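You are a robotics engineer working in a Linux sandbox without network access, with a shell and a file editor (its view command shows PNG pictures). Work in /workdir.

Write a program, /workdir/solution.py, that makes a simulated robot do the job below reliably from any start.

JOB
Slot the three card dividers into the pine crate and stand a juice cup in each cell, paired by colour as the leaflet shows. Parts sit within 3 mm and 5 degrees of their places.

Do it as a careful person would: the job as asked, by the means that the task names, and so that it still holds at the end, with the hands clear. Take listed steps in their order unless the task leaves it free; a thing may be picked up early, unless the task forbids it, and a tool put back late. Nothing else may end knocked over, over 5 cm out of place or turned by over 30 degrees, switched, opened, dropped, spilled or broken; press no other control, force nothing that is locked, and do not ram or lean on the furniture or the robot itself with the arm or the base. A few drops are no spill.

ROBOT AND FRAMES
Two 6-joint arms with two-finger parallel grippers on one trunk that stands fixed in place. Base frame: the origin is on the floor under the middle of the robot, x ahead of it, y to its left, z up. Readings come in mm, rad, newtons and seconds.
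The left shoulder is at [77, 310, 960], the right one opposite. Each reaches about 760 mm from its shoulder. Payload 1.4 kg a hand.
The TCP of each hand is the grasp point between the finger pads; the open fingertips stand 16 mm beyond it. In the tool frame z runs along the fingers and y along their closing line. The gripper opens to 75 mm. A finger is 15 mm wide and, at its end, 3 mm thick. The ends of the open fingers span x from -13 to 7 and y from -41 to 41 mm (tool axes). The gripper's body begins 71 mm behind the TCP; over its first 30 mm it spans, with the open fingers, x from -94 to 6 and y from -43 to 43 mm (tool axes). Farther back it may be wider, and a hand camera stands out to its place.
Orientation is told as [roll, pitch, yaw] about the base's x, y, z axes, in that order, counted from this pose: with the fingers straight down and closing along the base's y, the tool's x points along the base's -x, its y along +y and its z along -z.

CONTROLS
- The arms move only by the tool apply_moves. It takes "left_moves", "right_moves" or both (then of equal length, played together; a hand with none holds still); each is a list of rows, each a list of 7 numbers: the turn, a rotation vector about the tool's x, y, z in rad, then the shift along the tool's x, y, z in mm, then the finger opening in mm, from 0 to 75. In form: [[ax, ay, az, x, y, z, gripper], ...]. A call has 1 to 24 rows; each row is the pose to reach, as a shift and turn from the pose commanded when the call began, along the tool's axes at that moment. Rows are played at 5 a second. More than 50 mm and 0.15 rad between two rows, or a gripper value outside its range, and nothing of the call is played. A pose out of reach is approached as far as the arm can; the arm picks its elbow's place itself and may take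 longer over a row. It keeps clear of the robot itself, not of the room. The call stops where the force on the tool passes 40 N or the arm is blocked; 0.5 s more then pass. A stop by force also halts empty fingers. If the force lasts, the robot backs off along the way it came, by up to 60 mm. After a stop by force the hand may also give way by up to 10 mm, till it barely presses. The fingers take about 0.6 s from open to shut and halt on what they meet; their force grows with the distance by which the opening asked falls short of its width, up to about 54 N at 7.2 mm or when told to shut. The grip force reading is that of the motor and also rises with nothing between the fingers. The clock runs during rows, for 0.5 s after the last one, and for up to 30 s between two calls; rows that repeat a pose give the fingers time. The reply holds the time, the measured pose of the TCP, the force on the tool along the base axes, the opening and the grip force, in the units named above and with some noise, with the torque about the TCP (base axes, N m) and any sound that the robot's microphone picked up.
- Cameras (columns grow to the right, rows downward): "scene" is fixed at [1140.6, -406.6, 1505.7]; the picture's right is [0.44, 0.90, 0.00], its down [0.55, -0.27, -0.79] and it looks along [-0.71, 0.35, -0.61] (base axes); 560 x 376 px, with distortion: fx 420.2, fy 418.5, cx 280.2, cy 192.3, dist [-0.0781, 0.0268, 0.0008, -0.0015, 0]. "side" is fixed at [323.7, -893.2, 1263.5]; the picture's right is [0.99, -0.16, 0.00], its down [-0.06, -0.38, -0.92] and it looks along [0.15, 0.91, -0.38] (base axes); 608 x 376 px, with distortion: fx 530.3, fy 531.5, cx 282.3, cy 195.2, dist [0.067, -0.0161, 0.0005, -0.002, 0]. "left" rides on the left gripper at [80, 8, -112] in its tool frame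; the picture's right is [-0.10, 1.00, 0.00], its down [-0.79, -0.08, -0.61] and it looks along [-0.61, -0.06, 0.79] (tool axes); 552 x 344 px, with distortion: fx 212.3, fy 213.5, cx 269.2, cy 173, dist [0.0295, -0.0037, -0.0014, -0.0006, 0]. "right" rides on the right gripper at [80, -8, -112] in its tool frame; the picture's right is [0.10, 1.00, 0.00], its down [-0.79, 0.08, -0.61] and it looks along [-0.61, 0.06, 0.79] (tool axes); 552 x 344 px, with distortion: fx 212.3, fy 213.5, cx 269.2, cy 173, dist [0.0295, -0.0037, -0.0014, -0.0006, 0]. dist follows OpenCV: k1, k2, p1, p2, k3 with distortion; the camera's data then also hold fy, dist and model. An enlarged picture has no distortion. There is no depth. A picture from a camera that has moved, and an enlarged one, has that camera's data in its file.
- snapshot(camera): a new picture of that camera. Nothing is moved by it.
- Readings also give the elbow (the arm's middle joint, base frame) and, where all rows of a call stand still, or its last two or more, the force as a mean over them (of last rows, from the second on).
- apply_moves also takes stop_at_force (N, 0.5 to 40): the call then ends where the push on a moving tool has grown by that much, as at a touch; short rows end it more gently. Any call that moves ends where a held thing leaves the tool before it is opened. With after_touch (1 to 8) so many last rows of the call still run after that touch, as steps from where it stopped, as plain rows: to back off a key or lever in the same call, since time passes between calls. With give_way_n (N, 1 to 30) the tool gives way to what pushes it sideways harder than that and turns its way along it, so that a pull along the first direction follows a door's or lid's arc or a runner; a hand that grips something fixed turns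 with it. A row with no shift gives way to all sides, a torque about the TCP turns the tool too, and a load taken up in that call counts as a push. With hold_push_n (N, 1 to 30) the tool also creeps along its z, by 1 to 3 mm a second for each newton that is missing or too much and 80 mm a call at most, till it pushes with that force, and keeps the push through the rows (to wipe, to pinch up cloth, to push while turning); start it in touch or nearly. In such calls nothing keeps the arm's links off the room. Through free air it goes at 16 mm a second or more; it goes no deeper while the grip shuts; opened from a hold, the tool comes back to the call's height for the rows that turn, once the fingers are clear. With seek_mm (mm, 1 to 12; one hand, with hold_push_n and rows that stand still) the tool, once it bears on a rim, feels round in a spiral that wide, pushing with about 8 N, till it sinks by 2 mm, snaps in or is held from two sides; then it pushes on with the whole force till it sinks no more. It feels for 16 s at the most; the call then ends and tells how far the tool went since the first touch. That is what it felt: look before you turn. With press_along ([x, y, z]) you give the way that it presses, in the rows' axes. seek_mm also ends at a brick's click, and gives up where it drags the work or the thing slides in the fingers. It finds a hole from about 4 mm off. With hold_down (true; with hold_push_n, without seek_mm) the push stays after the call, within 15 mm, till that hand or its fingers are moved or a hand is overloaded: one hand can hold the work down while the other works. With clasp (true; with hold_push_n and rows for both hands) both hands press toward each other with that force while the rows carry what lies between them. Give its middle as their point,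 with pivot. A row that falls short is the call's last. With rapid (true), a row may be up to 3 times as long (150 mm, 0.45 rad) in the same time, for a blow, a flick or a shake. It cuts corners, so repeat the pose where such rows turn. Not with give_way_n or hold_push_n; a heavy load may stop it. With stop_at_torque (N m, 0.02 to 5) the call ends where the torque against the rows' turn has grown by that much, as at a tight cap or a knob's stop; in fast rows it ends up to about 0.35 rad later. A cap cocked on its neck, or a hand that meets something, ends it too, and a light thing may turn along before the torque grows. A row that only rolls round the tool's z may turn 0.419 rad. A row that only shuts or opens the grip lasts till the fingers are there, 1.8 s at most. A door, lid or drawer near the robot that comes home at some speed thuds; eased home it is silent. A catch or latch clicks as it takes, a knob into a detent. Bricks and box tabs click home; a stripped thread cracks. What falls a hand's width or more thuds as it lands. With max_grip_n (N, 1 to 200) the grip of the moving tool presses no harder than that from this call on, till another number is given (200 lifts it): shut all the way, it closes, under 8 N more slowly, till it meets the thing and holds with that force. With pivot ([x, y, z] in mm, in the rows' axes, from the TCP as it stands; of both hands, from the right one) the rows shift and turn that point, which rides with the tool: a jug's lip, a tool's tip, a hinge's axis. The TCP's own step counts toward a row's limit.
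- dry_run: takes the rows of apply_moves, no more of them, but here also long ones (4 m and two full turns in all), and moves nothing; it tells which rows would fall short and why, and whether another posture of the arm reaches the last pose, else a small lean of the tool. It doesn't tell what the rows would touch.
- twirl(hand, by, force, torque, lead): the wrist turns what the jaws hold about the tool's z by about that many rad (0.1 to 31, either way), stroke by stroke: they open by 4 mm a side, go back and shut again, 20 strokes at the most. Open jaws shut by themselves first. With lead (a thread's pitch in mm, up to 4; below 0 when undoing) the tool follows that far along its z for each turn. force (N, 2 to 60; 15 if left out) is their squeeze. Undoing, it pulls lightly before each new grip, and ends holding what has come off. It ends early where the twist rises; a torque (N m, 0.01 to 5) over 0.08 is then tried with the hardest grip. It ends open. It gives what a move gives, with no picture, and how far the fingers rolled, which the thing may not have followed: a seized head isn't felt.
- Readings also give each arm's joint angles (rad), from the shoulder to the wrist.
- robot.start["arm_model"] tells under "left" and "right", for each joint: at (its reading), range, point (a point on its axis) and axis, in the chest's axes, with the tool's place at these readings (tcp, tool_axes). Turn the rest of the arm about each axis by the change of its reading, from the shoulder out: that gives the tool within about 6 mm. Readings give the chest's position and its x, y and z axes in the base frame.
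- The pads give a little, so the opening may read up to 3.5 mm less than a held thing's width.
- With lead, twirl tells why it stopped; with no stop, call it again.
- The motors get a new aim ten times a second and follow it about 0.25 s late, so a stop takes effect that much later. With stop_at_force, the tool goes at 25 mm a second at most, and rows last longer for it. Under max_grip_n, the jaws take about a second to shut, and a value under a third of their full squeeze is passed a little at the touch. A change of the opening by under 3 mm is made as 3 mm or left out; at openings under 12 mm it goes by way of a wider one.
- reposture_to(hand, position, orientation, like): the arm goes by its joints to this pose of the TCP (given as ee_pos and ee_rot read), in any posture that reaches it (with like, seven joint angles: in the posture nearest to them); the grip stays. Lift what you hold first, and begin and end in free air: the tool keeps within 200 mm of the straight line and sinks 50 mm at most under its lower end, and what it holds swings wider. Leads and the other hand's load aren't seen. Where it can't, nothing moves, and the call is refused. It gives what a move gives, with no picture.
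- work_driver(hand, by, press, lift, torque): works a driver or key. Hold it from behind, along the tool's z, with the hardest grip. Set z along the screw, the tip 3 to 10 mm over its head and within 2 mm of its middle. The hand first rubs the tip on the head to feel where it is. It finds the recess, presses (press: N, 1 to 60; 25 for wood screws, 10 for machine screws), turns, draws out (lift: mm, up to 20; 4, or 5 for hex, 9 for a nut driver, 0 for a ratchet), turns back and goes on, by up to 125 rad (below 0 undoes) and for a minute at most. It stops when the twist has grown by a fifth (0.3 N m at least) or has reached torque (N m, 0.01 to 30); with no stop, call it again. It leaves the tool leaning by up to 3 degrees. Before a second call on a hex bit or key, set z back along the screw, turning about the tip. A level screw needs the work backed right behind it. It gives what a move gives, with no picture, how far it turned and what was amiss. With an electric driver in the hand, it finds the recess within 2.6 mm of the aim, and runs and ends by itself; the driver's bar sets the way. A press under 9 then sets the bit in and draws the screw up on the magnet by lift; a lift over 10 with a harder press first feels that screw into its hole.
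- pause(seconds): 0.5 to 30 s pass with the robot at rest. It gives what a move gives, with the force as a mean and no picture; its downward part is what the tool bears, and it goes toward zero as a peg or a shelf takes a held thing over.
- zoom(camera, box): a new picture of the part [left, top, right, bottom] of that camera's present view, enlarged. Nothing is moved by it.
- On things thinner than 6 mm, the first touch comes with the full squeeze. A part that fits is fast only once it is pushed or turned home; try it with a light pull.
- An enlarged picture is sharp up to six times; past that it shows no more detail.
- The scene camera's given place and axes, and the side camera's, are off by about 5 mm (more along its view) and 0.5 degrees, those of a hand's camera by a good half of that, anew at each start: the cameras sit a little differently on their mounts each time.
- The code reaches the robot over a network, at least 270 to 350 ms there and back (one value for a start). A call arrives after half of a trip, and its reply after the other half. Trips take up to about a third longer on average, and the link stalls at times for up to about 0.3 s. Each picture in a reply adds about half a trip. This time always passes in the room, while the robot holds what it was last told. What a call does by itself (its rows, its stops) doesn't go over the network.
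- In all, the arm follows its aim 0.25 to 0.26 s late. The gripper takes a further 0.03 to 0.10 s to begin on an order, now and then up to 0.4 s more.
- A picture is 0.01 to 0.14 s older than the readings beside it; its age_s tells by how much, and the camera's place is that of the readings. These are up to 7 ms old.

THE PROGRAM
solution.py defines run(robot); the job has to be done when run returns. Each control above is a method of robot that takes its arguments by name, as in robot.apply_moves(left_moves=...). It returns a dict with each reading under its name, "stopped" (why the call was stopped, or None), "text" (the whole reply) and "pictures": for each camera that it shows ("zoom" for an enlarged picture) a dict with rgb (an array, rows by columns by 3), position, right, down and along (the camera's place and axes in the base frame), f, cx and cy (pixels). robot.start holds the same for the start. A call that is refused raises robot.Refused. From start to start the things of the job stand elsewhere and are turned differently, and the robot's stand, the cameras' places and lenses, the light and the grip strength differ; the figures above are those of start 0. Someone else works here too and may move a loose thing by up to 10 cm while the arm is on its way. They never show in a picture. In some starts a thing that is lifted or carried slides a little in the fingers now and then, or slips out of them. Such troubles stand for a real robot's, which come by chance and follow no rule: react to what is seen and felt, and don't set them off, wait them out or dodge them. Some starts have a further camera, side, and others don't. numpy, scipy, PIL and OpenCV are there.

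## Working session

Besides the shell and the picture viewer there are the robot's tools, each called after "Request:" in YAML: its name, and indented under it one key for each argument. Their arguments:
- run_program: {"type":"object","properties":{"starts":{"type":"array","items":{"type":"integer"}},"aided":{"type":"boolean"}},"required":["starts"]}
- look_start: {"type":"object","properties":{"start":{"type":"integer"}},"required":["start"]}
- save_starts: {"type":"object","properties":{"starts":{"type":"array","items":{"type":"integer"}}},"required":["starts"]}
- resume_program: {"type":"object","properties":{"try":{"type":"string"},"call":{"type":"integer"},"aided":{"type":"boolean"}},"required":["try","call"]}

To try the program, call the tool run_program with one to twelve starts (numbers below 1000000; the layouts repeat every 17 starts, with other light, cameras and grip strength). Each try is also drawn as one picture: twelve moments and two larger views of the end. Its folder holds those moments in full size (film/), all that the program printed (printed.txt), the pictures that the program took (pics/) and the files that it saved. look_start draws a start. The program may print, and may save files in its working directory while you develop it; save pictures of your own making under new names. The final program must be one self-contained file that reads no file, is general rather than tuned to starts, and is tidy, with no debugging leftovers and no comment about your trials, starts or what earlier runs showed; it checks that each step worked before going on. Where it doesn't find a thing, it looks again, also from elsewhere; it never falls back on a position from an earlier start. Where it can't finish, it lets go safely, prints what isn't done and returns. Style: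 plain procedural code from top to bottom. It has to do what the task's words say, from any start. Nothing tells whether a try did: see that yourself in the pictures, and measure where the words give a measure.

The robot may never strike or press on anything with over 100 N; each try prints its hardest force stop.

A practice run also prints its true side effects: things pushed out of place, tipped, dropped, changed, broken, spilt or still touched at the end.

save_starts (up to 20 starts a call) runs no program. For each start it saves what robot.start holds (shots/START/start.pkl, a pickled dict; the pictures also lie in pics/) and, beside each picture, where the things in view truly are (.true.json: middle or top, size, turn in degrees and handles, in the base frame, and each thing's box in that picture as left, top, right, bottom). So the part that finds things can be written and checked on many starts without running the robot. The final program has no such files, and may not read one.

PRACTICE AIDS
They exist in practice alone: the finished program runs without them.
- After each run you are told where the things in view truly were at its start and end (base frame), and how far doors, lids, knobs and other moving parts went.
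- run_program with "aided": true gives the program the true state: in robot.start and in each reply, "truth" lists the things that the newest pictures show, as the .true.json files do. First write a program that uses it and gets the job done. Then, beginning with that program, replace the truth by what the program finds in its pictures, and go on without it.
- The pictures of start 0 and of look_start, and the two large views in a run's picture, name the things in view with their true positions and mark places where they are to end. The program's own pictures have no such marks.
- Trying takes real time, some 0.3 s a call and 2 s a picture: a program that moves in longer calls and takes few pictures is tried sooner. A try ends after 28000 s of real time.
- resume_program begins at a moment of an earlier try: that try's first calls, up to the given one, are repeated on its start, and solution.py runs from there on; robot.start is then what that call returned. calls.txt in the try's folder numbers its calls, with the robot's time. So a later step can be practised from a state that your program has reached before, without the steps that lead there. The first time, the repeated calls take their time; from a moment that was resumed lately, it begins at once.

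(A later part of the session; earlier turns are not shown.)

```bash
cd /workdir; cat dev/p3_arm.py dev/p4_find.py
```

```text
# ---------------------------------------------------------------- arms

FINGERS_DOWN = np.diag([-1.0, 1.0, -1.0])
CLEAR_Z = 885.0


def reading(reply, name):
    rotation = Rotation.from_euler("xyz", reply[name + "_ee_rot"]).as_matrix()
    return pose(reply[name + "_ee_pos"], rotation @ FINGERS_DOWN)


def make_arm(robot, name):
    """read: the pose that the motors tell. slant and lift: what the pictures add to it.
    load: what is held, with its pose in the tool frame as 'grip'."""
    read = reading(robot.start, name)
    camera = make_view(robot.start["pictures"].get(name) or robot.snapshot(camera=name)["pictures"][name])
    side = 1 if name == "left" else -1
    return dict(robot=robot, name=name, side=side, base=np.array([60.0, 300.0 * side, 960.0]), read=read,
                slant=np.eye(3), lift=0.0, jaws=75.0, opening=robot.start[name + "_opening"], push=0.0, load=None,
                camera=camera, mount=inverse(read) @ camera["pose"])


def bearing_of(arm, frame):
    away = frame[:3, 3] - arm["base"]
    return np.degrees(np.arctan2(away[1], away[0]))


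def slant_at(arm, frame):
    outward = spin(bearing_of(arm, frame))[:3, :3]
    return outward @ arm["slant"] @ outward.T


def tool_of(arm):
    read = arm["read"]
    return pose(read[:3, 3] + UP * arm["lift"], slant_at(arm, read) @ read[:3, :3])


def as_read(arm, tool):
    return pose(tool[:3, 3] - UP * arm["lift"], slant_at(arm, tool).T @ tool[:3, :3])


def level_by(arm, view, frame, height):
    """Corrects the arm's readings and the view by a thing known to stand level at this height.
    Gives the thing's corrected pose."""
    before, read = tool_of(arm), arm["read"]
    raw = read @ inverse(before) @ frame
    upright, outward = uprighting(raw[:3, 2]), spin(bearing_of(arm, read))[:3, :3]
    arm["slant"] = outward.T @ upright @ outward
    arm["lift"] = height - read[2, 3] - (upright @ (raw[:3, 3] - read[:3, 3]))[2]
    change = tool_of(arm) @ inverse(before)
    view["pose"] = change @ view["pose"]
    return change @ frame


def reach_left(arm, tool):
    """How far, in about mm, this pose lies within the arm's reach and its joints' ranges."""
    tool = as_read(arm, tool)
    wrist = carry(tool, (-44.0, 0.0, -166.3)) - arm["base"]
    outward = np.r_[wrist[:2], 0] / np.hypot(*wrist[:2])
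    sideways = np.array([-outward[1], outward[0], 0.0])
    swing = tool[:3, 2] @ sideways
    link = (tool[:3, 2] - swing * sideways) / np.sqrt(max(1 - swing ** 2, 1e-6))
    joint = wrist - 74.0 * link
    out, up = joint @ outward - 20.0, joint[2]
    span = np.hypot(out, up)
    forearm = np.arctan2(out, up) + np.arccos(np.clip((span ** 2 + 252.2 ** 2 - 264.0 ** 2) / (504.4 * span), -1, 1))
    pitch = np.arctan2(link @ outward, link[2]) % (2 * np.pi) - forearm - 0.24
    roll = np.arccos(np.clip(-tool[:3, 0] @ np.cross(link, sideways), -1, 1))
    return min(504.0 - span, out - 110.0, 300 * (1.46 - abs(pitch)), 300 * (1.94 - roll), 300 * (0.9 - abs(swing)))


def within_reach(arm, tool):
    """The pose, drawn toward the shoulder as far as the arm needs."""
    inward = spin(bearing_of(arm, tool))[:3, 0] * -6.0
    for _ in range(25):
        nearer = pose(inward) @ tool
        if reach_left(arm, tool) >= 0 or reach_left(arm, nearer) < reach_left(arm, tool) + 1:
            break
        tool = nearer
    return tool


def play(arm, aims, rest, **options):
    """Runs through these poses, counted from where the arm now rests. Tells whether nothing stopped it."""
    name, start, aims = arm["name"], arm["read"], list(aims) + [aims[-1]] * rest
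    for first in range(0, len(aims), 24):
        part = aims[first:first + 24]
        rows = [[*map(float, twist_between(start, aim)), float(arm["jaws"])] for aim in part]
        reply = arm["robot"].apply_moves(**{name + "_moves": rows}, **options)
        arm["read"], arm["opening"] = reading(reply, name), reply[name + "_opening"]
        arm["push"], start = reply[name + "_wrist_force"][2], part[-1]
        if reply["stopped"]:
            return False
    return True


def eased(start, end, stride):
    """A straight line with a slow beginning and a slow end."""
    twist = twist_between(start, end)
    count = int(np.ceil(1.5 * max(np.linalg.norm(twist[3:]) / stride, np.linalg.norm(twist[:3]) / 0.12, 0.1)))
    shares = (np.arange(count) + 1) / count
    return [nudged(start, twist * share * share * (3 - 2 * share)) for share in shares]


def move(arm, *goals, stride=36.0, rest=2):
    """Takes the tool through these poses along straight lines."""
    aims = [arm["read"]]
    for goal in goals:
        aims += eased(aims[-1], as_read(arm, goal), stride)
    return play(arm, aims[1:], rest)


def home_in(arm, goal, tolerance=1.0):
    """Small steps through free air, till the tool rests at the goal in spite of the joints' friction."""
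    for _ in range(9):
        miss = twist_between(tool_of(arm), goal)
        size = np.linalg.norm(miss * (100, 100, 100, 1, 1, 1))
        if size < tolerance:
            break
        if not move(arm, nudged(tool_of(arm), miss * (1.0 if size > 5 else 0.6)), stride=12.0, rest=1):
            return False
    return True


def sink(arm, goal, stride=5.0):
    """Straight down to the goal in steps, steering back to the line. Where something bars the way,
    it takes the push off again and fails."""
    lag, pushes = 0.0, []
    for _ in range(int(np.ceil(max(tool_of(arm)[2, 3] - goal[2, 3] - 1, 0) / stride))):
        start = tool_of(arm)
        height = start[2, 3] - goal[2, 3]
        drop = min(stride, height)
        steered = nudged(start, 0.6 * twist_between(start, shift(z=height) @ goal))
        if not move(arm, shift(z=-drop) @ steered, stride=6.0, rest=1):
            return False
        lag = 0.8 * lag + tool_of(arm)[2, 3] - start[2, 3] + drop
        pushes.append(arm["push"])
        if lag > 7 or pushes[-1] > np.median(pushes[:3]) + 10:
            move(arm, shift(z=max(lag, 3.0)) @ tool_of(arm), stride=6.0)
            return False
    return True


def heading_of(tool):
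    return wrapped(np.degrees(np.arctan2(tool[1, 1], tool[0, 1])) - 90)


def go(arm, goal, clear=CLEAR_Z):
    """Up to the clear height, over to the goal and down. The wrist turns the way that it can."""
    start = tool_of(arm)
    up, over = (within_reach(arm, shift(z=max(clear - end[2, 3], 0)) @ end) for end in (start, goal))
    stops = [up] if start[2, 3] < clear - 8 else []
    swing = heading_of(over) - heading_of(up)
    if abs(swing) > 120:
        middle = pose((up[:3, 3] + over[:3, 3]) / 2) @ spin(swing / 2) @ pose(rotation=up[:3, :3])
        stops.append(within_reach(arm, middle))
    return move(arm, *stops, over) and move(arm, goal, stride=24.0)


def set_jaws(arm, opening, **options):
    arm["jaws"] = opening
    return play(arm, [arm["read"]], 2, **options)


def own_hulls(arm):
    return [carry(tool_of(arm), hull) for hull in gripper_hulls(arm["opening"])]


def zoom_box(arm, points, margin):
    """The part of the hand camera's picture that shows these points, with a margin in pixels."""
    camera = dict(arm["camera"], pose=tool_of(arm) @ arm["mount"], own=[])
    block_out(camera, own_hulls(arm))
    size = np.array(camera["rgb"].shape[1::-1], float)
    spots = pixels_of(camera, points)
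    spots = spots[look_up(camera["free"], spots)]
    if len(spots) < 3:
        return None
    low, high = spots.min(0) - margin, spots.max(0) + margin
    half = size * np.clip(np.max((high - low) / size), 0.2, 0.8) / 2
    middle = np.clip((low + high) / 2, half, size - half)
    return [int(v) for v in np.r_[middle - half, middle + half]]


def take_view(arm, points=None, margin=8.0):
    """A picture from the hand, enlarged round the points if there are any."""
    robot, name = arm["robot"], arm["name"]
    box = None if points is None else zoom_box(arm, points, margin)
    if box is None:
        view = make_view(robot.snapshot(camera=name)["pictures"][name])
    else:
        view = make_view(robot.zoom(camera=name, box=box)["pictures"]["zoom"])
    arm["read"] = view["pose"] @ inverse(arm["mount"])
    view["pose"] = tool_of(arm) @ arm["mount"]
    block_out(view, own_hulls(arm))
    return view


# ---------------------------------------------------------------- finding things anywhere on the table

COLOURS = ("teal", "yellow", "orange")
GOOD_MATCH, FAIR_MATCH = 0.52, 0.40


def ramp(values, low, high):
    return np.clip((values - low) / (high - low), 0, 1)


def colour_maps(view):
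    """How well each pixel fits each colour, with the light's cast taken from the table's wood."""
    if "colours" not in view:
        smooth = cv2.GaussianBlur(view["rgb"].astype(np.float32) / 255, (0, 0), 0.7)
        hue, saturation, value = cv2.split(cv2.cvtColor(smooth, cv2.COLOR_RGB2HSV))
        wood = view["free"] & (hue > 22) & (hue < 52) & (saturation > 0.25) & (saturation < 0.68) & (value > 0.4)
        wood[wood.shape[0] * 2 // 3:] = False
        light = 0.8
        if wood.mean() > 0.03:
            typical = np.median(smooth[wood], axis=0)
            cast = (np.array([1.0, 0.79, 0.48]) * typical[0] / typical) ** (1.0, 0.8, 0.4)
            smooth, light = smooth * cast.astype(np.float32), typical[0]
            hue, saturation, value = cv2.split(cv2.cvtColor(smooth, cv2.COLOR_RGB2HSV))
        hue = wrapped(hue - 60) + 60
        vivid = ramp(saturation, 0.5, 0.68) * ramp(value, 0.06, 0.12)
        maps = dict(red=ramp(hue, -25, -15) * ramp(hue, 26, 16) * ramp(saturation, 0.4, 0.55),
                    orange=ramp(hue, 6, 11) * ramp(hue, 29, 24) * vivid,
                    yellow=ramp(hue, 39, 43) * ramp(hue, 68, 60) * vivid,
                    teal=ramp(hue, 85, 120) * ramp(hue, 215, 200) * ramp(saturation, 0.15, 0.35),
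                    grey=ramp(saturation, 0.55, 0.38),
                    dark=ramp(saturation, 0.66, 0.5) * ramp(value / light, 0.8, 0.62))
        view["colours"] = {name: (values * view["free"]).astype(np.float32) for name, values in maps.items()}
        view["colours"]["bright"] = (ramp(value / light, 0.55, 0.75) * view["free"]).astype(np.float32)
    return view["colours"]


def crate_patches(view):
    red = colour_maps(view)["red"]
    across = np.linspace(-54, 54, 9)
    label = np.r_[corners(across, (-CRATE_Y,), (19, 46)), corners(across, (-CRATE_Y + 3.5,), (CRATE_TOP,))]
    beside = np.r_[corners((-85, -70, 70, 85), (-CRATE_Y,), (30, 48)), corners(across, (-50,), (CRATE_TOP,)),
                   corners(across, (-CRATE_Y - 10,), (0,))]
    return [(label, red, 0.3), (beside, red, -0.3)]


def rack_patches(view):
    maps = colour_maps(view)
    inside = np.r_[corners(np.linspace(-97, 97, 9), (-78, -68), (BOARD_TOP,)),
                   corners((-97, -82, 82, 97), np.linspace(-50, 20, 5), (BOARD_TOP,))]
    outside = np.r_[corners(np.linspace(-97, 97, 7), (-101,), (0,)),
                    corners((-118, 118), np.linspace(-80, 30, 5), (0,))]
    return [(inside, maps["dark"], 0.3), (outside, maps["dark"], -0.2), (outside, maps["bright"], 0.1)]


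def cup_patches(view, colour=None, bearing=0.0):
    """For a cup that the camera sees at this bearing, counted from the cup's x axis."""
    maps = colour_maps(view)
    paint = maps[colour] if colour else np.max([maps[name] for name in COLOURS], axis=0)
    near = [point for z in (70, 77, 84) for point in circle(CUP_RADIUS, z, 18) if point[0] < -5]
    mouth = np.r_[circle(17, CUP_HEIGHT, 10), circle(8, CUP_HEIGHT, 5)]
    return [(carry(spin(bearing), near), paint, 0.2), (circle(CUP_RADIUS - 1.3, CUP_HEIGHT, 20), paint, 0.1),
            (mouth, maps["grey"], 0.15), (mouth, paint, -0.15)]


def patches_of(view, thing, frame):
    if "colour" not in thing:
        return thing["patches"](view)
    eye = carry(inverse(frame), view["pose"][:3, 3])
    return cup_patches(view, thing["colour"], np.degrees(np.arctan2(-eye[1], -eye[0])))


def scan(view, patches, places, height, count, apart):
    """The places (x, y, yaw) at which the patches fit the picture best."""
    twists = np.zeros((len(places), 6))
    twists[:, 2], twists[:, 3:5] = np.radians(places[:, 2]), places[:, :2]
    merit = np.zeros(len(places))
    for first in range(0, len(places), 20000):
        part = slice(first, first + 20000)
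        for points, values, weight in patches:
            spots = spots_under(view, shift(z=height), twists[part], points)
            merit[part] += weight * look_up(values, spots).mean(1)
    best = []
    while len(best) < count and merit.max() > 0.1:
        x, y, yaw = places[merit.argmax()]
        best.append(shift(x, y, height) @ spin(yaw))
        merit[np.hypot(places[:, 0] - x, places[:, 1] - y) < apart] = 0
    return best


def table_grid(step, yaws):
    return corners(np.arange(170, 800, step), np.arange(-700, 760, step), yaws)


def sighting_doubt(view, frame, point, yaw):
    """The doubt in a pose when only the direction to one point of the thing is well known."""
    ray = np.asarray(point) - carry(inverse(frame), view["pose"][:3, 3])
    away = np.linalg.norm(ray)
    along_ray = pose(point, uprighting(ray / away).T)
    return doubt((3, 3, yaw), 0.1, pose(point)) + doubt(0.1, (4, 4, 0.05 * away), along_ray)


def stands_level(view, frame, height):
    """Whether a fitted pose can be that of a thing on the table, given how far the readings may be off."""
    away = np.linalg.norm(frame[:3, 3] - view["pose"][:3, 3])
    return lean_of(frame) < 11 and abs(frame[2, 3] - height) < 18 + 0.11 * away


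def spot_flat_thing(view, thing, body):
    """The best fit of the crate or the dividers' board anywhere in the picture, or None."""
    patches = thing["patches"](view)
    fits = [locate([view], body, frame, sighting_doubt(view, frame, thing["mark"], 6), (), patches)
            for frame in scan(view, patches, table_grid(8.0, np.arange(-162, -17, 8)), TABLE_Z, 3, 60)]
    fits = [fit for fit in fits if stands_level(view, fit["pose"], TABLE_Z) and fit["count"] > 25]
    return max(fits, key=lambda fit: fit["match"] + fit["colour"], default=None)


def spot_cups(view):
    """The upright cups in the picture."""
    places, height = table_grid(4.0, (0,)), TABLE_Z + BOARD_TOP
    places[:, 2] = np.degrees(np.arctan2(places[:, 1] - view["pose"][1, 3], places[:, 0] - view["pose"][0, 3]))
    cups = []
    for frame in scan(view, cup_patches(view), places, height, 12, 42):
        near = pixels_of(view, carry(frame, cup_patches(view)[0][0]))
        colour = max(COLOURS, key=lambda name: look_up(colour_maps(view)[name], near).mean())
        fit = locate([view], CUP, frame, sighting_doubt(view, frame, (0, 0, CUP_HEIGHT), 0.1),
                     [(CUP, cup["pose"]) for cup in cups], cup_patches(view, colour))
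        rim = carry(fit["pose"], (0, 0, CUP_HEIGHT))
        if fit["match"] > FAIR_MATCH and fit["colour"] > 0.2 and stands_level(view, fit["pose"], height) \
                and all(np.linalg.norm(cup["pose"][:2, 3] - rim[:2]) > 40 for cup in cups):
            cups.append(dict(name=colour + " cup", colour=colour, body=CUP, pose=shift(rim[0], rim[1], height),
                             merit=fit["match"] + 3 * fit["colour"], seen={}))
    return sorted(cups, key=lambda cup: -cup["merit"])
```

```bash
cd /workdir; cat dev/p5_look.py dev/p6_work.py
```

```text
# ---------------------------------------------------------------- keeping track of the things

RACK_PLACES = [shift(0, y, BOARD_TOP) for y in (60.0, 0.0, -60.0)]
CARDS = [LONG_CARD, SHORT_CARD, SHORT_CARD]


def apart(first, second):
    return np.linalg.norm(first[:2, 3] - second[:2, 3])


def rack_shape(taken):
    return joined((BOARD, np.eye(4)), *zip(CARDS[taken:], RACK_PLACES[taken:]))


def make_job(robot):
    """'seen' holds, for each arm, where it last saw a thing and how the arm then stood."""
    crate = dict(name="crate", body=CRATE, pose=None, patches=crate_patches, mark=(0, -CRATE_Y, 40),
                 half=(CRATE_X, CRATE_Y), seen={})
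    rack = dict(name="dividers' board", body=rack_shape(0), pose=None, patches=rack_patches,
                mark=(0, -40, BOARD_TOP), half=(BOARD_X, BOARD_Y), seen={})
    return dict(left=make_arm(robot, "left"), right=make_arm(robot, "right"), crate=crate, rack=rack,
                cups=[], cards_in=[], cups_in={})


def expectation(arm, thing):
    """Where this arm should see the thing, and what share of the full doubt goes with that."""
    frame, then = thing["seen"].get(arm["name"], (None, None))
    if frame is None or apart(frame, thing["pose"]) > 45:
        return thing["pose"], 1.0
    moved = twist_between(then, arm["read"])
    return frame, min(1.0, 0.15 + np.linalg.norm(moved[3:]) / 200 + np.linalg.norm(moved[:3]))


def posture_doubt(arm, frame, share):
    pivot = pose(carry(inverse(frame), tool_of(arm)[:3, 3]))
    return (doubt(3, 7, pivot) + doubt((0.1, 0.1, 3), (6, 6, 0.1))) * share ** 2


def best_fit(views, body, expected, spreads, others=(), patches=()):
    """Tries ever wider doubts till the fit is good."""
    best = None
    for spread in spreads:
        fit = locate(views, body, expected, spread, others, patches)
        if best is None or fit["match"] > best["match"] + 0.04:
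            best = fit
        if best["match"] > GOOD_MATCH:
            break
    return best


def sight(arm, thing, riders=(), zoom_on=None):
    """Looks at a thing that stands on the table and updates its pose. Riders are shapes near it,
    with poses in its frame, that hinder the view. Gives the view, or None if the thing isn't there."""
    frame, share = expectation(arm, thing)
    body = dict(joined((thing["body"], np.eye(4)), *[(screen(rider), place) for rider, place in riders]),
                round="colour" in thing)
    dots = thing["body"]["dots"] if zoom_on is None else zoom_on
    view = take_view(arm, carry(frame, dots), 8 + 20 * share)
    spreads = [posture_doubt(arm, frame, s) for s in ((share, 1.2) if share < 0.8 else (1.0, 1.6))]
    fit = best_fit([view], body, frame, spreads, (), patches_of(view, thing, frame))
    if fit["match"] < GOOD_MATCH and "mark" in thing:
        anywhere = spot_flat_thing(view, thing, body)
        if anywhere and anywhere["match"] > fit["match"] + 0.06:
            fit = anywhere
    if fit["match"] < FAIR_MATCH or fit["count"] < 25 or not stands_level(view, fit["pose"], frame[2, 3]):
        return None
    thing["pose"] = level_by(arm, view, fit["pose"], frame[2, 3])
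    thing["seen"][arm["name"]] = (thing["pose"], arm["read"])
    return view


def lookouts(arm):
    """High poses from which a hand's camera overlooks the table."""
    side = arm["side"]
    first = (265, 290, 1050, 0, 16) if side > 0 else (265, -230, 1050, 0, 22)
    more = [(300, 260 * side, 1030, -30 * side, 18), (290, 370 * side, 1030, 15 * side, 15),
            (370, 330 * side, 1000, -15 * side, 20), (300, 200 * side, 1020, -45 * side, 5)]
    return [tool_pose((x, y, z), heading, tilt) for x, y, z, heading, tilt in [first] + more]


def look_out(arm, index=0):
    arm["jaws"] = 75.0
    goal = lookouts(arm)[index]
    if np.linalg.norm(twist_between(tool_of(arm), goal) * (200, 200, 200, 1, 1, 1)) > 30:
        go(arm, goal, 960.0)


def find(thing, arms):
    """Searches the table for the crate or the dividers' board, from one lookout after another."""
    for index in range(5):
        for arm in arms:
            look_out(arm, index)
            fit = spot_flat_thing(take_view(arm), thing, thing["body"])
            if fit:
                thing["pose"] = levelled(fit["pose"])
                thing["seen"] = {arm["name"]: (thing["pose"], np.eye(4))}
                if sight(arm, thing):
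                    return
    raise RuntimeError("the %s was not found" % thing["name"])


def cups_wanted(job, colour):
    return 2 - sum(cell[0] == colour for cell in job["cups_in"])


def note_cups(job, found):
    """Adds newly seen cups outside the crate; they replace older sightings."""
    to_crate = inverse(job["crate"]["pose"])
    found = [cup for cup in found if (np.abs((to_crate @ cup["pose"])[:2, 3]) > job["crate"]["half"]).any()]
    older = [cup for cup in job["cups"] if all(apart(cup["pose"], new["pose"]) > 45 for new in found)]
    job["cups"] = [cup for colour in COLOURS
                   for cup in [c for c in found + older if c["colour"] == colour][:cups_wanted(job, colour)]]


def find_cups(job, index=0):
    """Looks for the cups in a whole picture, and then in an enlarged one."""
    arm = job["right"]
    look_out(arm, index)
    known = spot_cups(take_view(arm)) + job["cups"]
    if known:
        middle = np.median([cup["pose"][:3, 3] for cup in known], axis=0)
        around = corners(np.linspace(-150, 190, 9), np.linspace(-170, 170, 9), (0, CUP_HEIGHT))
        note_cups(job, spot_cups(take_view(arm, middle + around)))


# ---------------------------------------------------------------- taking hold, and sliding things nearer

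PINCH_OPENING, PINCH_FORCE = 32.0, 20.0
WORK_SPOT = (340.0, 0.0, -90.0)


def dots_around(job, skip):
    things = [job["crate"], job["rack"], *job["cups"]]
    dots = [carry(thing["pose"], thing["body"]["dots"]) for thing in things if thing is not skip]
    dots += [carry(job["crate"]["pose"] @ place, CUP["dots"]) for place in job["cups_in"].values()]
    return np.concatenate(dots)


def room_round(tool, opening, dots):
    """How far, at least, the hand stays from these dots."""
    dots = carry(inverse(tool), dots)
    return min((dots @ planes[:, :3].T + planes[:, 3]).max(1).min() for planes in hand_solids(opening))


def ease_of(arm, tools, opening, dots):
    """A mark for a way to take hold: 15 where reach and room are ample, below 0 where one is lacking."""
    reach = min(reach_left(arm, tool) for tool in tools)
    if reach < -40:
        return reach
    return min(15.0, reach / 2, *[room_round(tool, opening, dots) for tool in tools])


def floor_room(job, thing, route):
    """How far the thing's footprint stays from the other things' while it slides along the route."""
    dots = [carry(cup["pose"], circle(62, 0, 16)) for cup in job["cups"]]
    dots += [carry(other["pose"], dotted(rectangle(*other["half"], 0)))
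             for other in (job["crate"], job["rack"]) if other is not thing]
    dots, stops = np.concatenate(dots), [thing["pose"]]
    for stop in route:
        stops += eased(stops[-1], stop, 30.0)
    return [(np.abs(carry(inverse(stop), dots)[:, :2]) - thing["half"]).max(1).min() for stop in stops]


def close_in(arm, thing, grip, opening, riders=()):
    """Brings the open fingers to the grip, a tool pose in the thing's frame, looking again at each stage.
    Fails if the thing is no longer where it was."""
    arm["jaws"] = opening
    planned = thing["pose"]
    go(arm, within_reach(arm, shift(z=75) @ planned @ grip))
    if not sight(arm, thing, riders) or apart(planned, thing["pose"]) > 50:
        return False
    for _ in range(3):
        planned = thing["pose"]
        if not home_in(arm, shift(z=34) @ planned @ grip, 2.5) or not sight(arm, thing, riders):
            return False
        if apart(planned, thing["pose"]) > 25:
            return False
        if apart(planned, thing["pose"]) < 6:
            planned = thing["pose"]
            home_in(arm, shift(z=34) @ planned @ grip, 2.0)
            return sink(arm, planned @ grip, 7.0) and sight(arm, thing, riders) is not None \
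                and apart(planned, thing["pose"]) < 6 and home_in(arm, thing["pose"] @ grip, 1.6)
    return False


def rise(arm, height, stride=14.0):
    start = tool_of(arm)
    return move(arm, shift(z=min(height, 32)) @ start, within_reach(arm, shift(z=height) @ start), stride=stride)


def back_off(arm, opening, height=70.0):
    set_jaws(arm, opening)
    arm["load"] = None
    rise(arm, height)


def slide(arm, thing, grip, route):
    """Pinches the thing and draws it over the table through the route's poses."""
    if not close_in(arm, thing, grip, PINCH_OPENING):
        back_off(arm, PINCH_OPENING)
        return False
    set_jaws(arm, 0.0, max_grip_n=PINCH_FORCE)
    if 1 < arm["opening"] < WALL + 3:
        grip = inverse(thing["pose"]) @ tool_of(arm)
        move(arm, *[shift(z=1.5) @ stop @ grip for stop in route], stride=14.0)
        thing["pose"], thing["seen"] = levelled(tool_of(arm) @ inverse(grip)), {}
    back_off(arm, PINCH_OPENING)
    return sight(arm, thing) is not None


def plan_crate_route(job):
    crate, (x, y, yaw) = job["crate"], WORK_SPOT
    options = []
    for back in (0, 15, 30):
        for aside in (0, 20, -20, 40):
            for first in (0, 60, 120):
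                route = [shift(-first) @ crate["pose"], on_table(x - back, y + aside, yaw)][first == 0:]
                room = floor_room(job, crate, route)
                mark = min(min(room) - min(room[0], 20), 0) + min(room[-1] - 25, 0)
                options.append((mark - 0.05 * back - 0.15 * abs(aside) - 0.01 * first, route))
    return max(options, key=lambda option: option[0])[1]


def plan_crate_grip(job, route, arms):
    crate, height = job["crate"], CRATE_TOP - 2
    spots = [(x, WALL / 2 - CRATE_Y, heading) for x in (-72, 72) for heading in (0, 180)]
    spots += [(side * (CRATE_X - WALL / 2), -37, 90) for side in (-1, 1)]
    dots, options = dots_around(job, crate), []
    for arm in arms:
        for x, y, heading in spots:
            for tilt in (15, 25, 35):
                grip = tool_pose((x, y, height), heading, tilt)
                tools = [stop @ grip for stop in (shift(z=75) @ crate["pose"], crate["pose"], *route)]
                options.append((ease_of(arm, tools, PINCH_OPENING, dots) - 0.1 * tilt, arm, grip))
    return max(options, key=lambda option: option[0])[1:]


def other_arm(job, arm):
    return job["right"] if arm is job["left"] else job["left"]


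def bring_crate(job, arms):
    """Slides the crate, with one of these free hands, to where both hands reach all of it from above."""
    crate = job["crate"]
    for _ in range(6):
        route = plan_crate_route(job)
        if apart(crate["pose"], route[-1]) < 40 and crate["pose"][0, 3] > 290 \
                and abs(wrapped(yaw_of(crate["pose"]) - WORK_SPOT[2])) < 14:
            return
        arm, grip = plan_crate_grip(job, route, arms)
        for idle in arms:
            if idle is not arm:
                look_out(idle)
        if not slide(arm, crate, grip, route):
            find(crate, sorted(arms, key=lambda other: other is not arm))
    raise RuntimeError("the crate could not be brought within reach")
```

```bash
cd /workdir; cat dev/p7_set.py
```

```text
# ---------------------------------------------------------------- setting a held part into the crate

def take_hold(arm, body, frame, force):
    """Shuts the fingers on a part that stands at this pose, and tells whether they have it."""
    set_jaws(arm, 0.0, max_grip_n=force)
    arm["load"] = dict(body=body, grip=inverse(tool_of(arm)) @ frame, gauged=False, source=tool_of(arm))
    return holds(arm)


def holds(arm):
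    return 43 < arm["opening"] < 56 if arm["load"]["body"] is CUP else 1 < arm["opening"] < 6


def watch(job, helper, place):
    """Takes the free hand to where its camera sees this place in the crate, clear of the other hand."""
    helper["jaws"] = 75.0
    above = np.r_[(job["crate"]["pose"] @ place)[:2, 3], TABLE_Z + 240]
    goals = [tool_pose(above - spin(heading)[:3, 0] * 235, heading, 27.0)
             for heading in -helper["side"] * np.arange(65, 101, 5)]
    goal = max(goals, key=lambda tool: min(reach_left(helper, tool), 15))
    if np.linalg.norm(twist_between(tool_of(helper), goal) * (200, 200, 200, 1, 1, 1)) > 20:
        go(helper, goal, 960.0)


def contents(job, skip=None):
    return [(CUP, place) for cell, place in job["cups_in"].items() if cell != skip]


def two_views(job, arm, body, place, skip=None):
    """Both hands' views of the crate and of a part at this place (crate frame), set in one frame."""
    crate, helper = job["crate"], other_arm(job, arm)
    own = sight(arm, crate, contents(job, skip) + [(body, place)], np.r_[CRATE["dots"], carry(place, body["dots"])])
    if own is None:
        return None
    frame, hand = crate["pose"], shape([], hand_solids(arm["opening"]))
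    tool = inverse(frame) @ tool_of(arm)
    if arm["load"]:
        place = tool @ arm["load"]["grip"]
    other = sight(helper, crate, contents(job, skip) + [(body, place), (hand, tool)],
                  np.r_[CRATE["dots"], carry(place, body["dots"])])
    if other is None:
        return [own]
    other["pose"] = frame @ inverse(crate["pose"]) @ other["pose"]
    other["own"] += [planes @ inverse(tool_of(arm)) @ other["pose"] for planes in hand["solids"]]
    crate["pose"] = frame
    return [other, own]


def hindrances(job, skip=None):
    frame = job["crate"]["pose"]
    return [(job["crate"]["body"], frame)] + [(body, frame @ place) for body, place in contents(job, skip)]


def held_place(job, arm):
    return inverse(expectation(arm, job["crate"])[0]) @ tool_of(arm) @ arm["load"]["grip"]


def gauge(job, arm):
    """Finds the held part in the hand, and gives its pose in the crate's frame, or None."""
    load = arm["load"]
    views = holds(arm) and two_views(job, arm, load["body"], held_place(job, arm))
    if not views:
        return None
    held, pivot = tool_of(arm) @ load["grip"], inverse(load["grip"])
    spreads = [doubt((0.4, 1, 0.4), 1.0, pivot), doubt((1.5, 3, 1.5), 4.0, pivot), doubt((2, 9, 2), (8, 4, 8), pivot)]
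    fit = best_fit(views, load["body"], held, spreads[not load["gauged"]:], hindrances(job))
    if fit["match"] < FAIR_MATCH:
        return None
    load["grip"], load["gauged"] = inverse(tool_of(arm)) @ fit["pose"], True
    return held_place(job, arm)


def miss_of(body, place, goal):
    """The largest miss of any of the part's edges: sideways, and in height."""
    if place is None:
        return np.inf, np.inf
    miss = carry(place, body["dots"]) - carry(goal, body["dots"])
    return np.linalg.norm(miss[:, :2], axis=1).max(), np.abs(miss[:, 2]).max()


def tool_for(job, arm, place):
    return expectation(arm, job["crate"])[0] @ place @ inverse(arm["load"]["grip"])


def align(job, arm, goal, tolerance, limit):
    """Looks and corrects till the held part hangs at the goal (crate frame). Gives up if it misses
    by more than the limit, since something may then be in the way."""
    for _ in range(6):
        aside, in_height = miss_of(arm["load"]["body"], gauge(job, arm), goal)
        if aside < tolerance and in_height < tolerance + 1.2:
            return True
        if max(aside, in_height) > limit or not home_in(arm, tool_for(job, arm, goal), max(0.8, tolerance / 4)):
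            return False
        tolerance *= 1.12
    return False


def hover(job, arm, seat, height):
    """Carries the held part over its seat, with the other hand looking on."""
    watch(job, other_arm(job, arm), seat)
    goal = shift(z=height) @ seat
    tool = tool_for(job, arm, goal)
    return go(arm, tool, max(tool[2, 3], 900.0)) and align(job, arm, goal, 12.0, 70.0)


def withdraw(job, arm, height):
    """Lifts the held part straight up till its foot is this high over the table."""
    foot = carry(tool_of(arm) @ arm["load"]["grip"], arm["load"]["body"]["dots"])[:, 2].min()
    rise(arm, max(TABLE_Z + height - foot, 5.0), 8.0)


def regain_crate(job, arm):
    """The laden hand waits aside while the free one finds the crate and brings it back if need be."""
    helper, tool = other_arm(job, arm), tool_of(arm)
    look_out(helper)
    move(arm, within_reach(arm, pose((350.0, 210.0 * arm["side"], max(tool[2, 3], 950.0)), tool[:3, :3])))
    find(job["crate"], (helper,))
    bring_crate(job, (helper,))
    job["crate"]["seen"].pop(arm["name"], None)


def standing_place(job, views, body, place, skip=None):
    """Where a part that was let go stands in the crate, or None."""
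    frame = job["crate"]["pose"]
    fit = best_fit(views, body, frame @ place, [doubt(0.6, (2, 2, 0.6)), doubt(4, 6)], hindrances(job, skip))
    return inverse(frame) @ fit["pose"] if fit["match"] > FAIR_MATCH else None


def inspect(job, arm, body, place):
    for _ in range(2):
        views = two_views(job, arm, body, place)
        found = views and standing_place(job, views, body, place)
        if found is not None:
            return found
        rise(arm, 25.0)
    return None


def take_again(job, arm, body, place, grip, opening, force):
    """Takes hold of a part that stands in the crate."""
    crate = job["crate"]
    if close_in(arm, crate, place @ grip, opening, contents(job) + [(body, place)]) \
            and take_hold(arm, body, crate["pose"] @ place, force):
        return True
    back_off(arm, opening)
    return False


# ---------------------------------------------------------------- the dividers

CARD_PLACES = [shift(z=FLOOR), shift(PITCH / 2, 0, FLOOR) @ spin(90), shift(-PITCH / 2, 0, FLOOR) @ spin(90)]
CARD_NAMES = ["long divider", "first short divider", "second short divider"]
CARD_GRIPS = [tool_pose((x, 0, CARD_HEIGHT - 6), 0, 15) for x in (0, -36, -36)]


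def plan_card_grip(job, index, frame):
    """The better of the two ways round to take a card, if its board stands at this pose."""
    dots, options = dots_around(job, job["rack"]), []
    for flip in (0, 180):
        grip = RACK_PLACES[index] @ spin(flip) @ CARD_GRIPS[index]
        tools = [frame @ grip, shift(z=45) @ frame @ grip]
        options.append((ease_of(job["left"], tools, PINCH_OPENING, dots) - 0.01 * flip, grip))
    return max(options, key=lambda option: option[0])


def slide_rack(job, goal):
    """Draws the dividers' board by its nearest card."""
    arm, rack = job["left"], job["rack"]
    dots, options = dots_around(job, rack), []
    for flip in (0, 180):
        for x in (-35, 0, 35):
            for tilt in (5, 15, 25):
                grip = RACK_PLACES[2] @ spin(flip) @ tool_pose((x, 0, CARD_HEIGHT - 8), 0, tilt)
                tools = [stop @ grip for stop in (rack["pose"], shift(z=34) @ rack["pose"], goal)]
                ease = ease_of(arm, tools, PINCH_OPENING, dots)
                options.append((ease - 0.1 * abs(x) - 0.1 * abs(tilt - 15), grip))
    if not slide(arm, rack, max(options, key=lambda option: option[0])[1], [goal]):
        find(rack, (arm,))


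def bring_rack(job, index):
    """Slides the dividers' board nearer if this card is out of reach."""
    rack = job["rack"]
    for _ in range(3):
        if plan_card_grip(job, index, rack["pose"])[0] > 0:
            return
        options = []
        for length in range(20, 190, 15):
            for bearing in bearing_of(job["left"], rack["pose"]) + np.array([0, -20, 20]):
                goal = pose(spin(bearing)[:3, 0] * -length) @ rack["pose"]
                ease = min(plan_card_grip(job, index, goal)[0], floor_room(job, rack, [goal])[-1] - 20, 7)
                options.append((ease - 0.02 * length, goal))
        rack.setdefault("home", rack["pose"])
        slide_rack(job, max(options, key=lambda option: option[0])[1])


def return_rack(job):
    """Slides the board back to where it stood, while it still has a card to hold it by."""
    rack = job["rack"]
    for _ in range(3):
        if "home" not in rack or apart(rack["pose"], rack["home"]) < 25:
            return
        away = rack["pose"][:3, 3] - rack["home"][:3, 3]
        slide_rack(job, pose(away * 10 / np.linalg.norm(away)) @ rack["home"])


def take_card(job, index):
    arm, rack = job["left"], job["rack"]
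    for _ in range(5):
        if index < 2:
            bring_rack(job, index)
        else:
            return_rack(job)
        grip = plan_card_grip(job, index, rack["pose"])[1]
        if close_in(arm, rack, grip, PINCH_OPENING) \
                and take_hold(arm, CARDS[index], rack["pose"] @ grip @ inverse(CARD_GRIPS[index]), PINCH_FORCE) \
                and rise(arm, 32.0, 8.0) and holds(arm):
            rack["body"] = rack_shape(index + 1)
            return
        back_off(arm, PINCH_OPENING)
        find(rack, (arm,))
    raise RuntimeError("the %s could not be taken" % CARD_NAMES[index])


def lower_card(job, index):
    """Lowers the held card from over the crate. Tells whether it is so deep in its grooves that it can be let go."""
    arm, body, seat = job["left"], CARDS[index], CARD_PLACES[index]
    if index > 0:
        over_long_card = shift(z=CARD_HEIGHT + 5) @ seat
        home_in(arm, tool_for(job, arm, over_long_card), 1.2)
        if not align(job, arm, over_long_card, 2.0, 15.0) or not sink(arm, tool_for(job, arm, shift(z=51) @ seat)):
            return False
    over_grooves = shift(z=50) @ seat
    home_in(arm, tool_for(job, arm, over_grooves), 0.9)
    if not align(job, arm, over_grooves, 1.4, 8.0 if index else 15.0):
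        return False
    if index == 0:
        in_grooves = shift(z=32) @ seat
        sink(arm, tool_for(job, arm, in_grooves), 4.0)
        aside, in_height = miss_of(body, gauge(job, arm), in_grooves)
        if aside > 3.5 or in_height > 8:
            return False
    sink(arm, tool_for(job, arm, shift(z=1) @ seat), 4.0)
    aside, in_height = miss_of(body, gauge(job, arm), seat)
    return aside < 5 and in_height < 28


def insert_card(job, index):
    """Slots the held card in, lets go, and takes it up again if it isn't home. Fails if it is lost."""
    arm, body, seat = job["left"], CARDS[index], CARD_PLACES[index]
    for _ in range(6):
        if not hover(job, arm, seat, 88.0 if index else 72.0):
            if not holds(arm):
                return False
            withdraw(job, arm, 105.0)
            regain_crate(job, arm)
            continue
        if lower_card(job, index):
            place = held_place(job, arm)
            back_off(arm, 24.0, 45.0)
            place = inspect(job, arm, body, place if place[2, 3] > FLOOR + 28 else seat)
            if max(miss_of(body, place, seat)) < 2.6:
                return True
            if place is None or not take_again(job, arm, body, place, CARD_GRIPS[index], 24.0, PINCH_FORCE):
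                return False
        withdraw(job, arm, 85.0)
    raise RuntimeError("the %s would not go into its grooves" % CARD_NAMES[index])


def fit_cards(job):
    for index in range(3):
        take_card(job, index)
        if not insert_card(job, index):
            raise RuntimeError("the %s was lost" % CARD_NAMES[index])
        job["cards_in"].append((CARDS[index], CARD_PLACES[index]))
        job["crate"]["body"] = joined((CRATE, np.eye(4)), *job["cards_in"])


# ---------------------------------------------------------------- the cups

CUP_OPENING, CELL_OPENING, CUP_FORCE, CELL_HEADING = 70.0, 63.0, 10.0, 135.0
CELLS = [(colour, row) for row in (1, -1) for colour in COLOURS]


def cell_place(cell):
    """Seen from the label's side, the leaflet has teal on the left, yellow in the middle, orange on the right."""
    return shift((COLOURS.index(cell[0]) - 1) * PITCH, cell[1] * PITCH / 2, FLOOR) @ spin(CELL_HEADING)


def cup_grip(tilt):
    """The fingers' ends on the cup's top part, clear of the dividers when it stands in its cell."""
    return tool_pose((0, 0, CUP_HEIGHT - 13), 0, tilt) @ shift(1, 0, -8)


def cell_tilts(job, cell):
    """The tilts of the hand with which it reaches this cell."""
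    seat = job["crate"]["pose"] @ cell_place(cell)
    reach = {tilt: min(reach_left(job["right"], shift(z=z) @ seat @ cup_grip(tilt)) for z in (0, 105))
             for tilt in range(15, 56, 5)}
    return [tilt for tilt in reach if reach[tilt] >= min(20, max(reach.values()))]


def plan_cup_grip(job, cup, cell):
    """Gives the mark, the heading and the tilt with which to take the cup and set it into the cell."""
    arm, dots, options = job["right"], dots_around(job, cup), []
    spot, bearing = pose(cup["pose"][:3, 3]), bearing_of(arm, cup["pose"])
    for tilt in cell_tilts(job, cell):
        for swing in range(-75, 76, 15):
            tool = spot @ spin(bearing + swing) @ cup_grip(tilt)
            ease = ease_of(arm, [tool, shift(z=60) @ tool], CUP_OPENING, dots)
            options.append((min(ease, 9) - 0.06 * abs(tilt - 20) - 0.03 * abs(swing), bearing + swing, tilt))
    return max(options)


def take_cup(job):
    """Takes the nearest cup and tells its cell; the far row is filled first."""
    arm = job["right"]
    for attempt in range(8):
        if not job["cups"]:
            find_cups(job, attempt % 5)
            continue
        cup = min(job["cups"], key=lambda cup: np.linalg.norm(cup["pose"][:2, 3] - arm["base"][:2]))
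        cell = next(cell for cell in CELLS if cell[0] == cup["colour"] and cell not in job["cups_in"])
        _, heading, tilt = plan_cup_grip(job, cup, cell)
        cup["pose"], cup["seen"] = pose(cup["pose"][:3, 3]) @ spin(heading), {}
        job["cups"] = [other for other in job["cups"] if other is not cup]
        riders = [(CUP, inverse(cup["pose"]) @ other["pose"]) for other in job["cups"]]
        if close_in(arm, cup, cup_grip(tilt), CUP_OPENING, riders) and take_hold(arm, CUP, cup["pose"], CUP_FORCE) \
                and rise(arm, 60.0, 12.0) and holds(arm):
            return cell
        back_off(arm, CUP_OPENING)
        find_cups(job)
    raise RuntimeError("no further cup could be taken")


def release_cup(job, cell):
    """Centres the held cup on the floor of its cell, lets go, and notes where it stands."""
    arm, seat = job["right"], cell_place(cell)
    home_in(arm, tool_for(job, arm, shift(z=1.5) @ seat), 0.8)
    if not align(job, arm, shift(z=1.5) @ seat, 1.2, 12.0):
        return False
    back_off(arm, CELL_OPENING, 45.0)
    place = inspect(job, arm, CUP, seat)
    job["cups_in"][cell] = seat if place is None else place
    return True


def stand_cup(job, cell):
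    """Sets the held cup into its cell. Fails if it is lost."""
    arm, seat = job["right"], cell_place(cell)
    for _ in range(5):
        if not hover(job, arm, seat, 100.0):
            if not holds(arm):
                return False
            withdraw(job, arm, 115.0)
            regain_crate(job, arm)
            continue
        home_in(arm, tool_for(job, arm, shift(z=72) @ seat), 1.5)
        if sink(arm, tool_for(job, arm, shift(z=3) @ seat), 8.0) and release_cup(job, cell):
            return True
        withdraw(job, arm, 106.0)
    raise RuntimeError("a %s cup would not go into its cell" % cell[0])


def cup_miss(job, cell):
    return apart(job["cups_in"][cell], cell_place(cell))


def adjust_cup(job, cell):
    """Takes a cup that stands off the middle of its cell again, and centres it."""
    arm = job["right"]
    watch(job, job["left"], cell_place(cell))
    place = job["cups_in"].pop(cell)
    upright = pose(place[:3, 3]) @ spin(CELL_HEADING)
    if not take_again(job, arm, CUP, upright, cup_grip(cell_tilts(job, cell)[0]), CELL_OPENING + 4, CUP_FORCE):
        job["cups_in"][cell] = place
        return
    rise(arm, 3.0)
    if not release_cup(job, cell):
        withdraw(job, arm, 106.0)
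        stand_cup(job, cell)


def check_cups(job):
    """Looks at all the cups in the crate from both sides, and gives the cells whose cups are off centre."""
    arm, middle = job["right"], shift(z=FLOOR)
    for hand in (job["left"], arm):
        watch(job, hand, middle)
    views = two_views(job, arm, shape([], []), middle)
    if views is None:
        find(job["crate"], (arm, job["left"]))
        return None
    for cell, place in job["cups_in"].items():
        found = standing_place(job, views, CUP, place, cell)
        if found is not None:
            job["cups_in"][cell] = found
    return [cell for cell in job["cups_in"] if cup_miss(job, cell) > 2.2]


def stand_cups(job):
    for _ in range(len(CELLS) + 4):
        if len(job["cups_in"]) == len(CELLS):
            break
        cell = take_cup(job)
        if not stand_cup(job, cell):
            back_off(job["right"], CUP_OPENING, 20.0)
            find_cups(job)
        for _ in range(2):
            if cell in job["cups_in"] and cup_miss(job, cell) > 1.9:
                adjust_cup(job, cell)
    for _ in range(3):
        off_centre = check_cups(job)
        if off_centre == []:
            return
        for cell in off_centre or ():
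            adjust_cup(job, cell)
    raise RuntimeError("not all cups stand in the middle of their cells")
```

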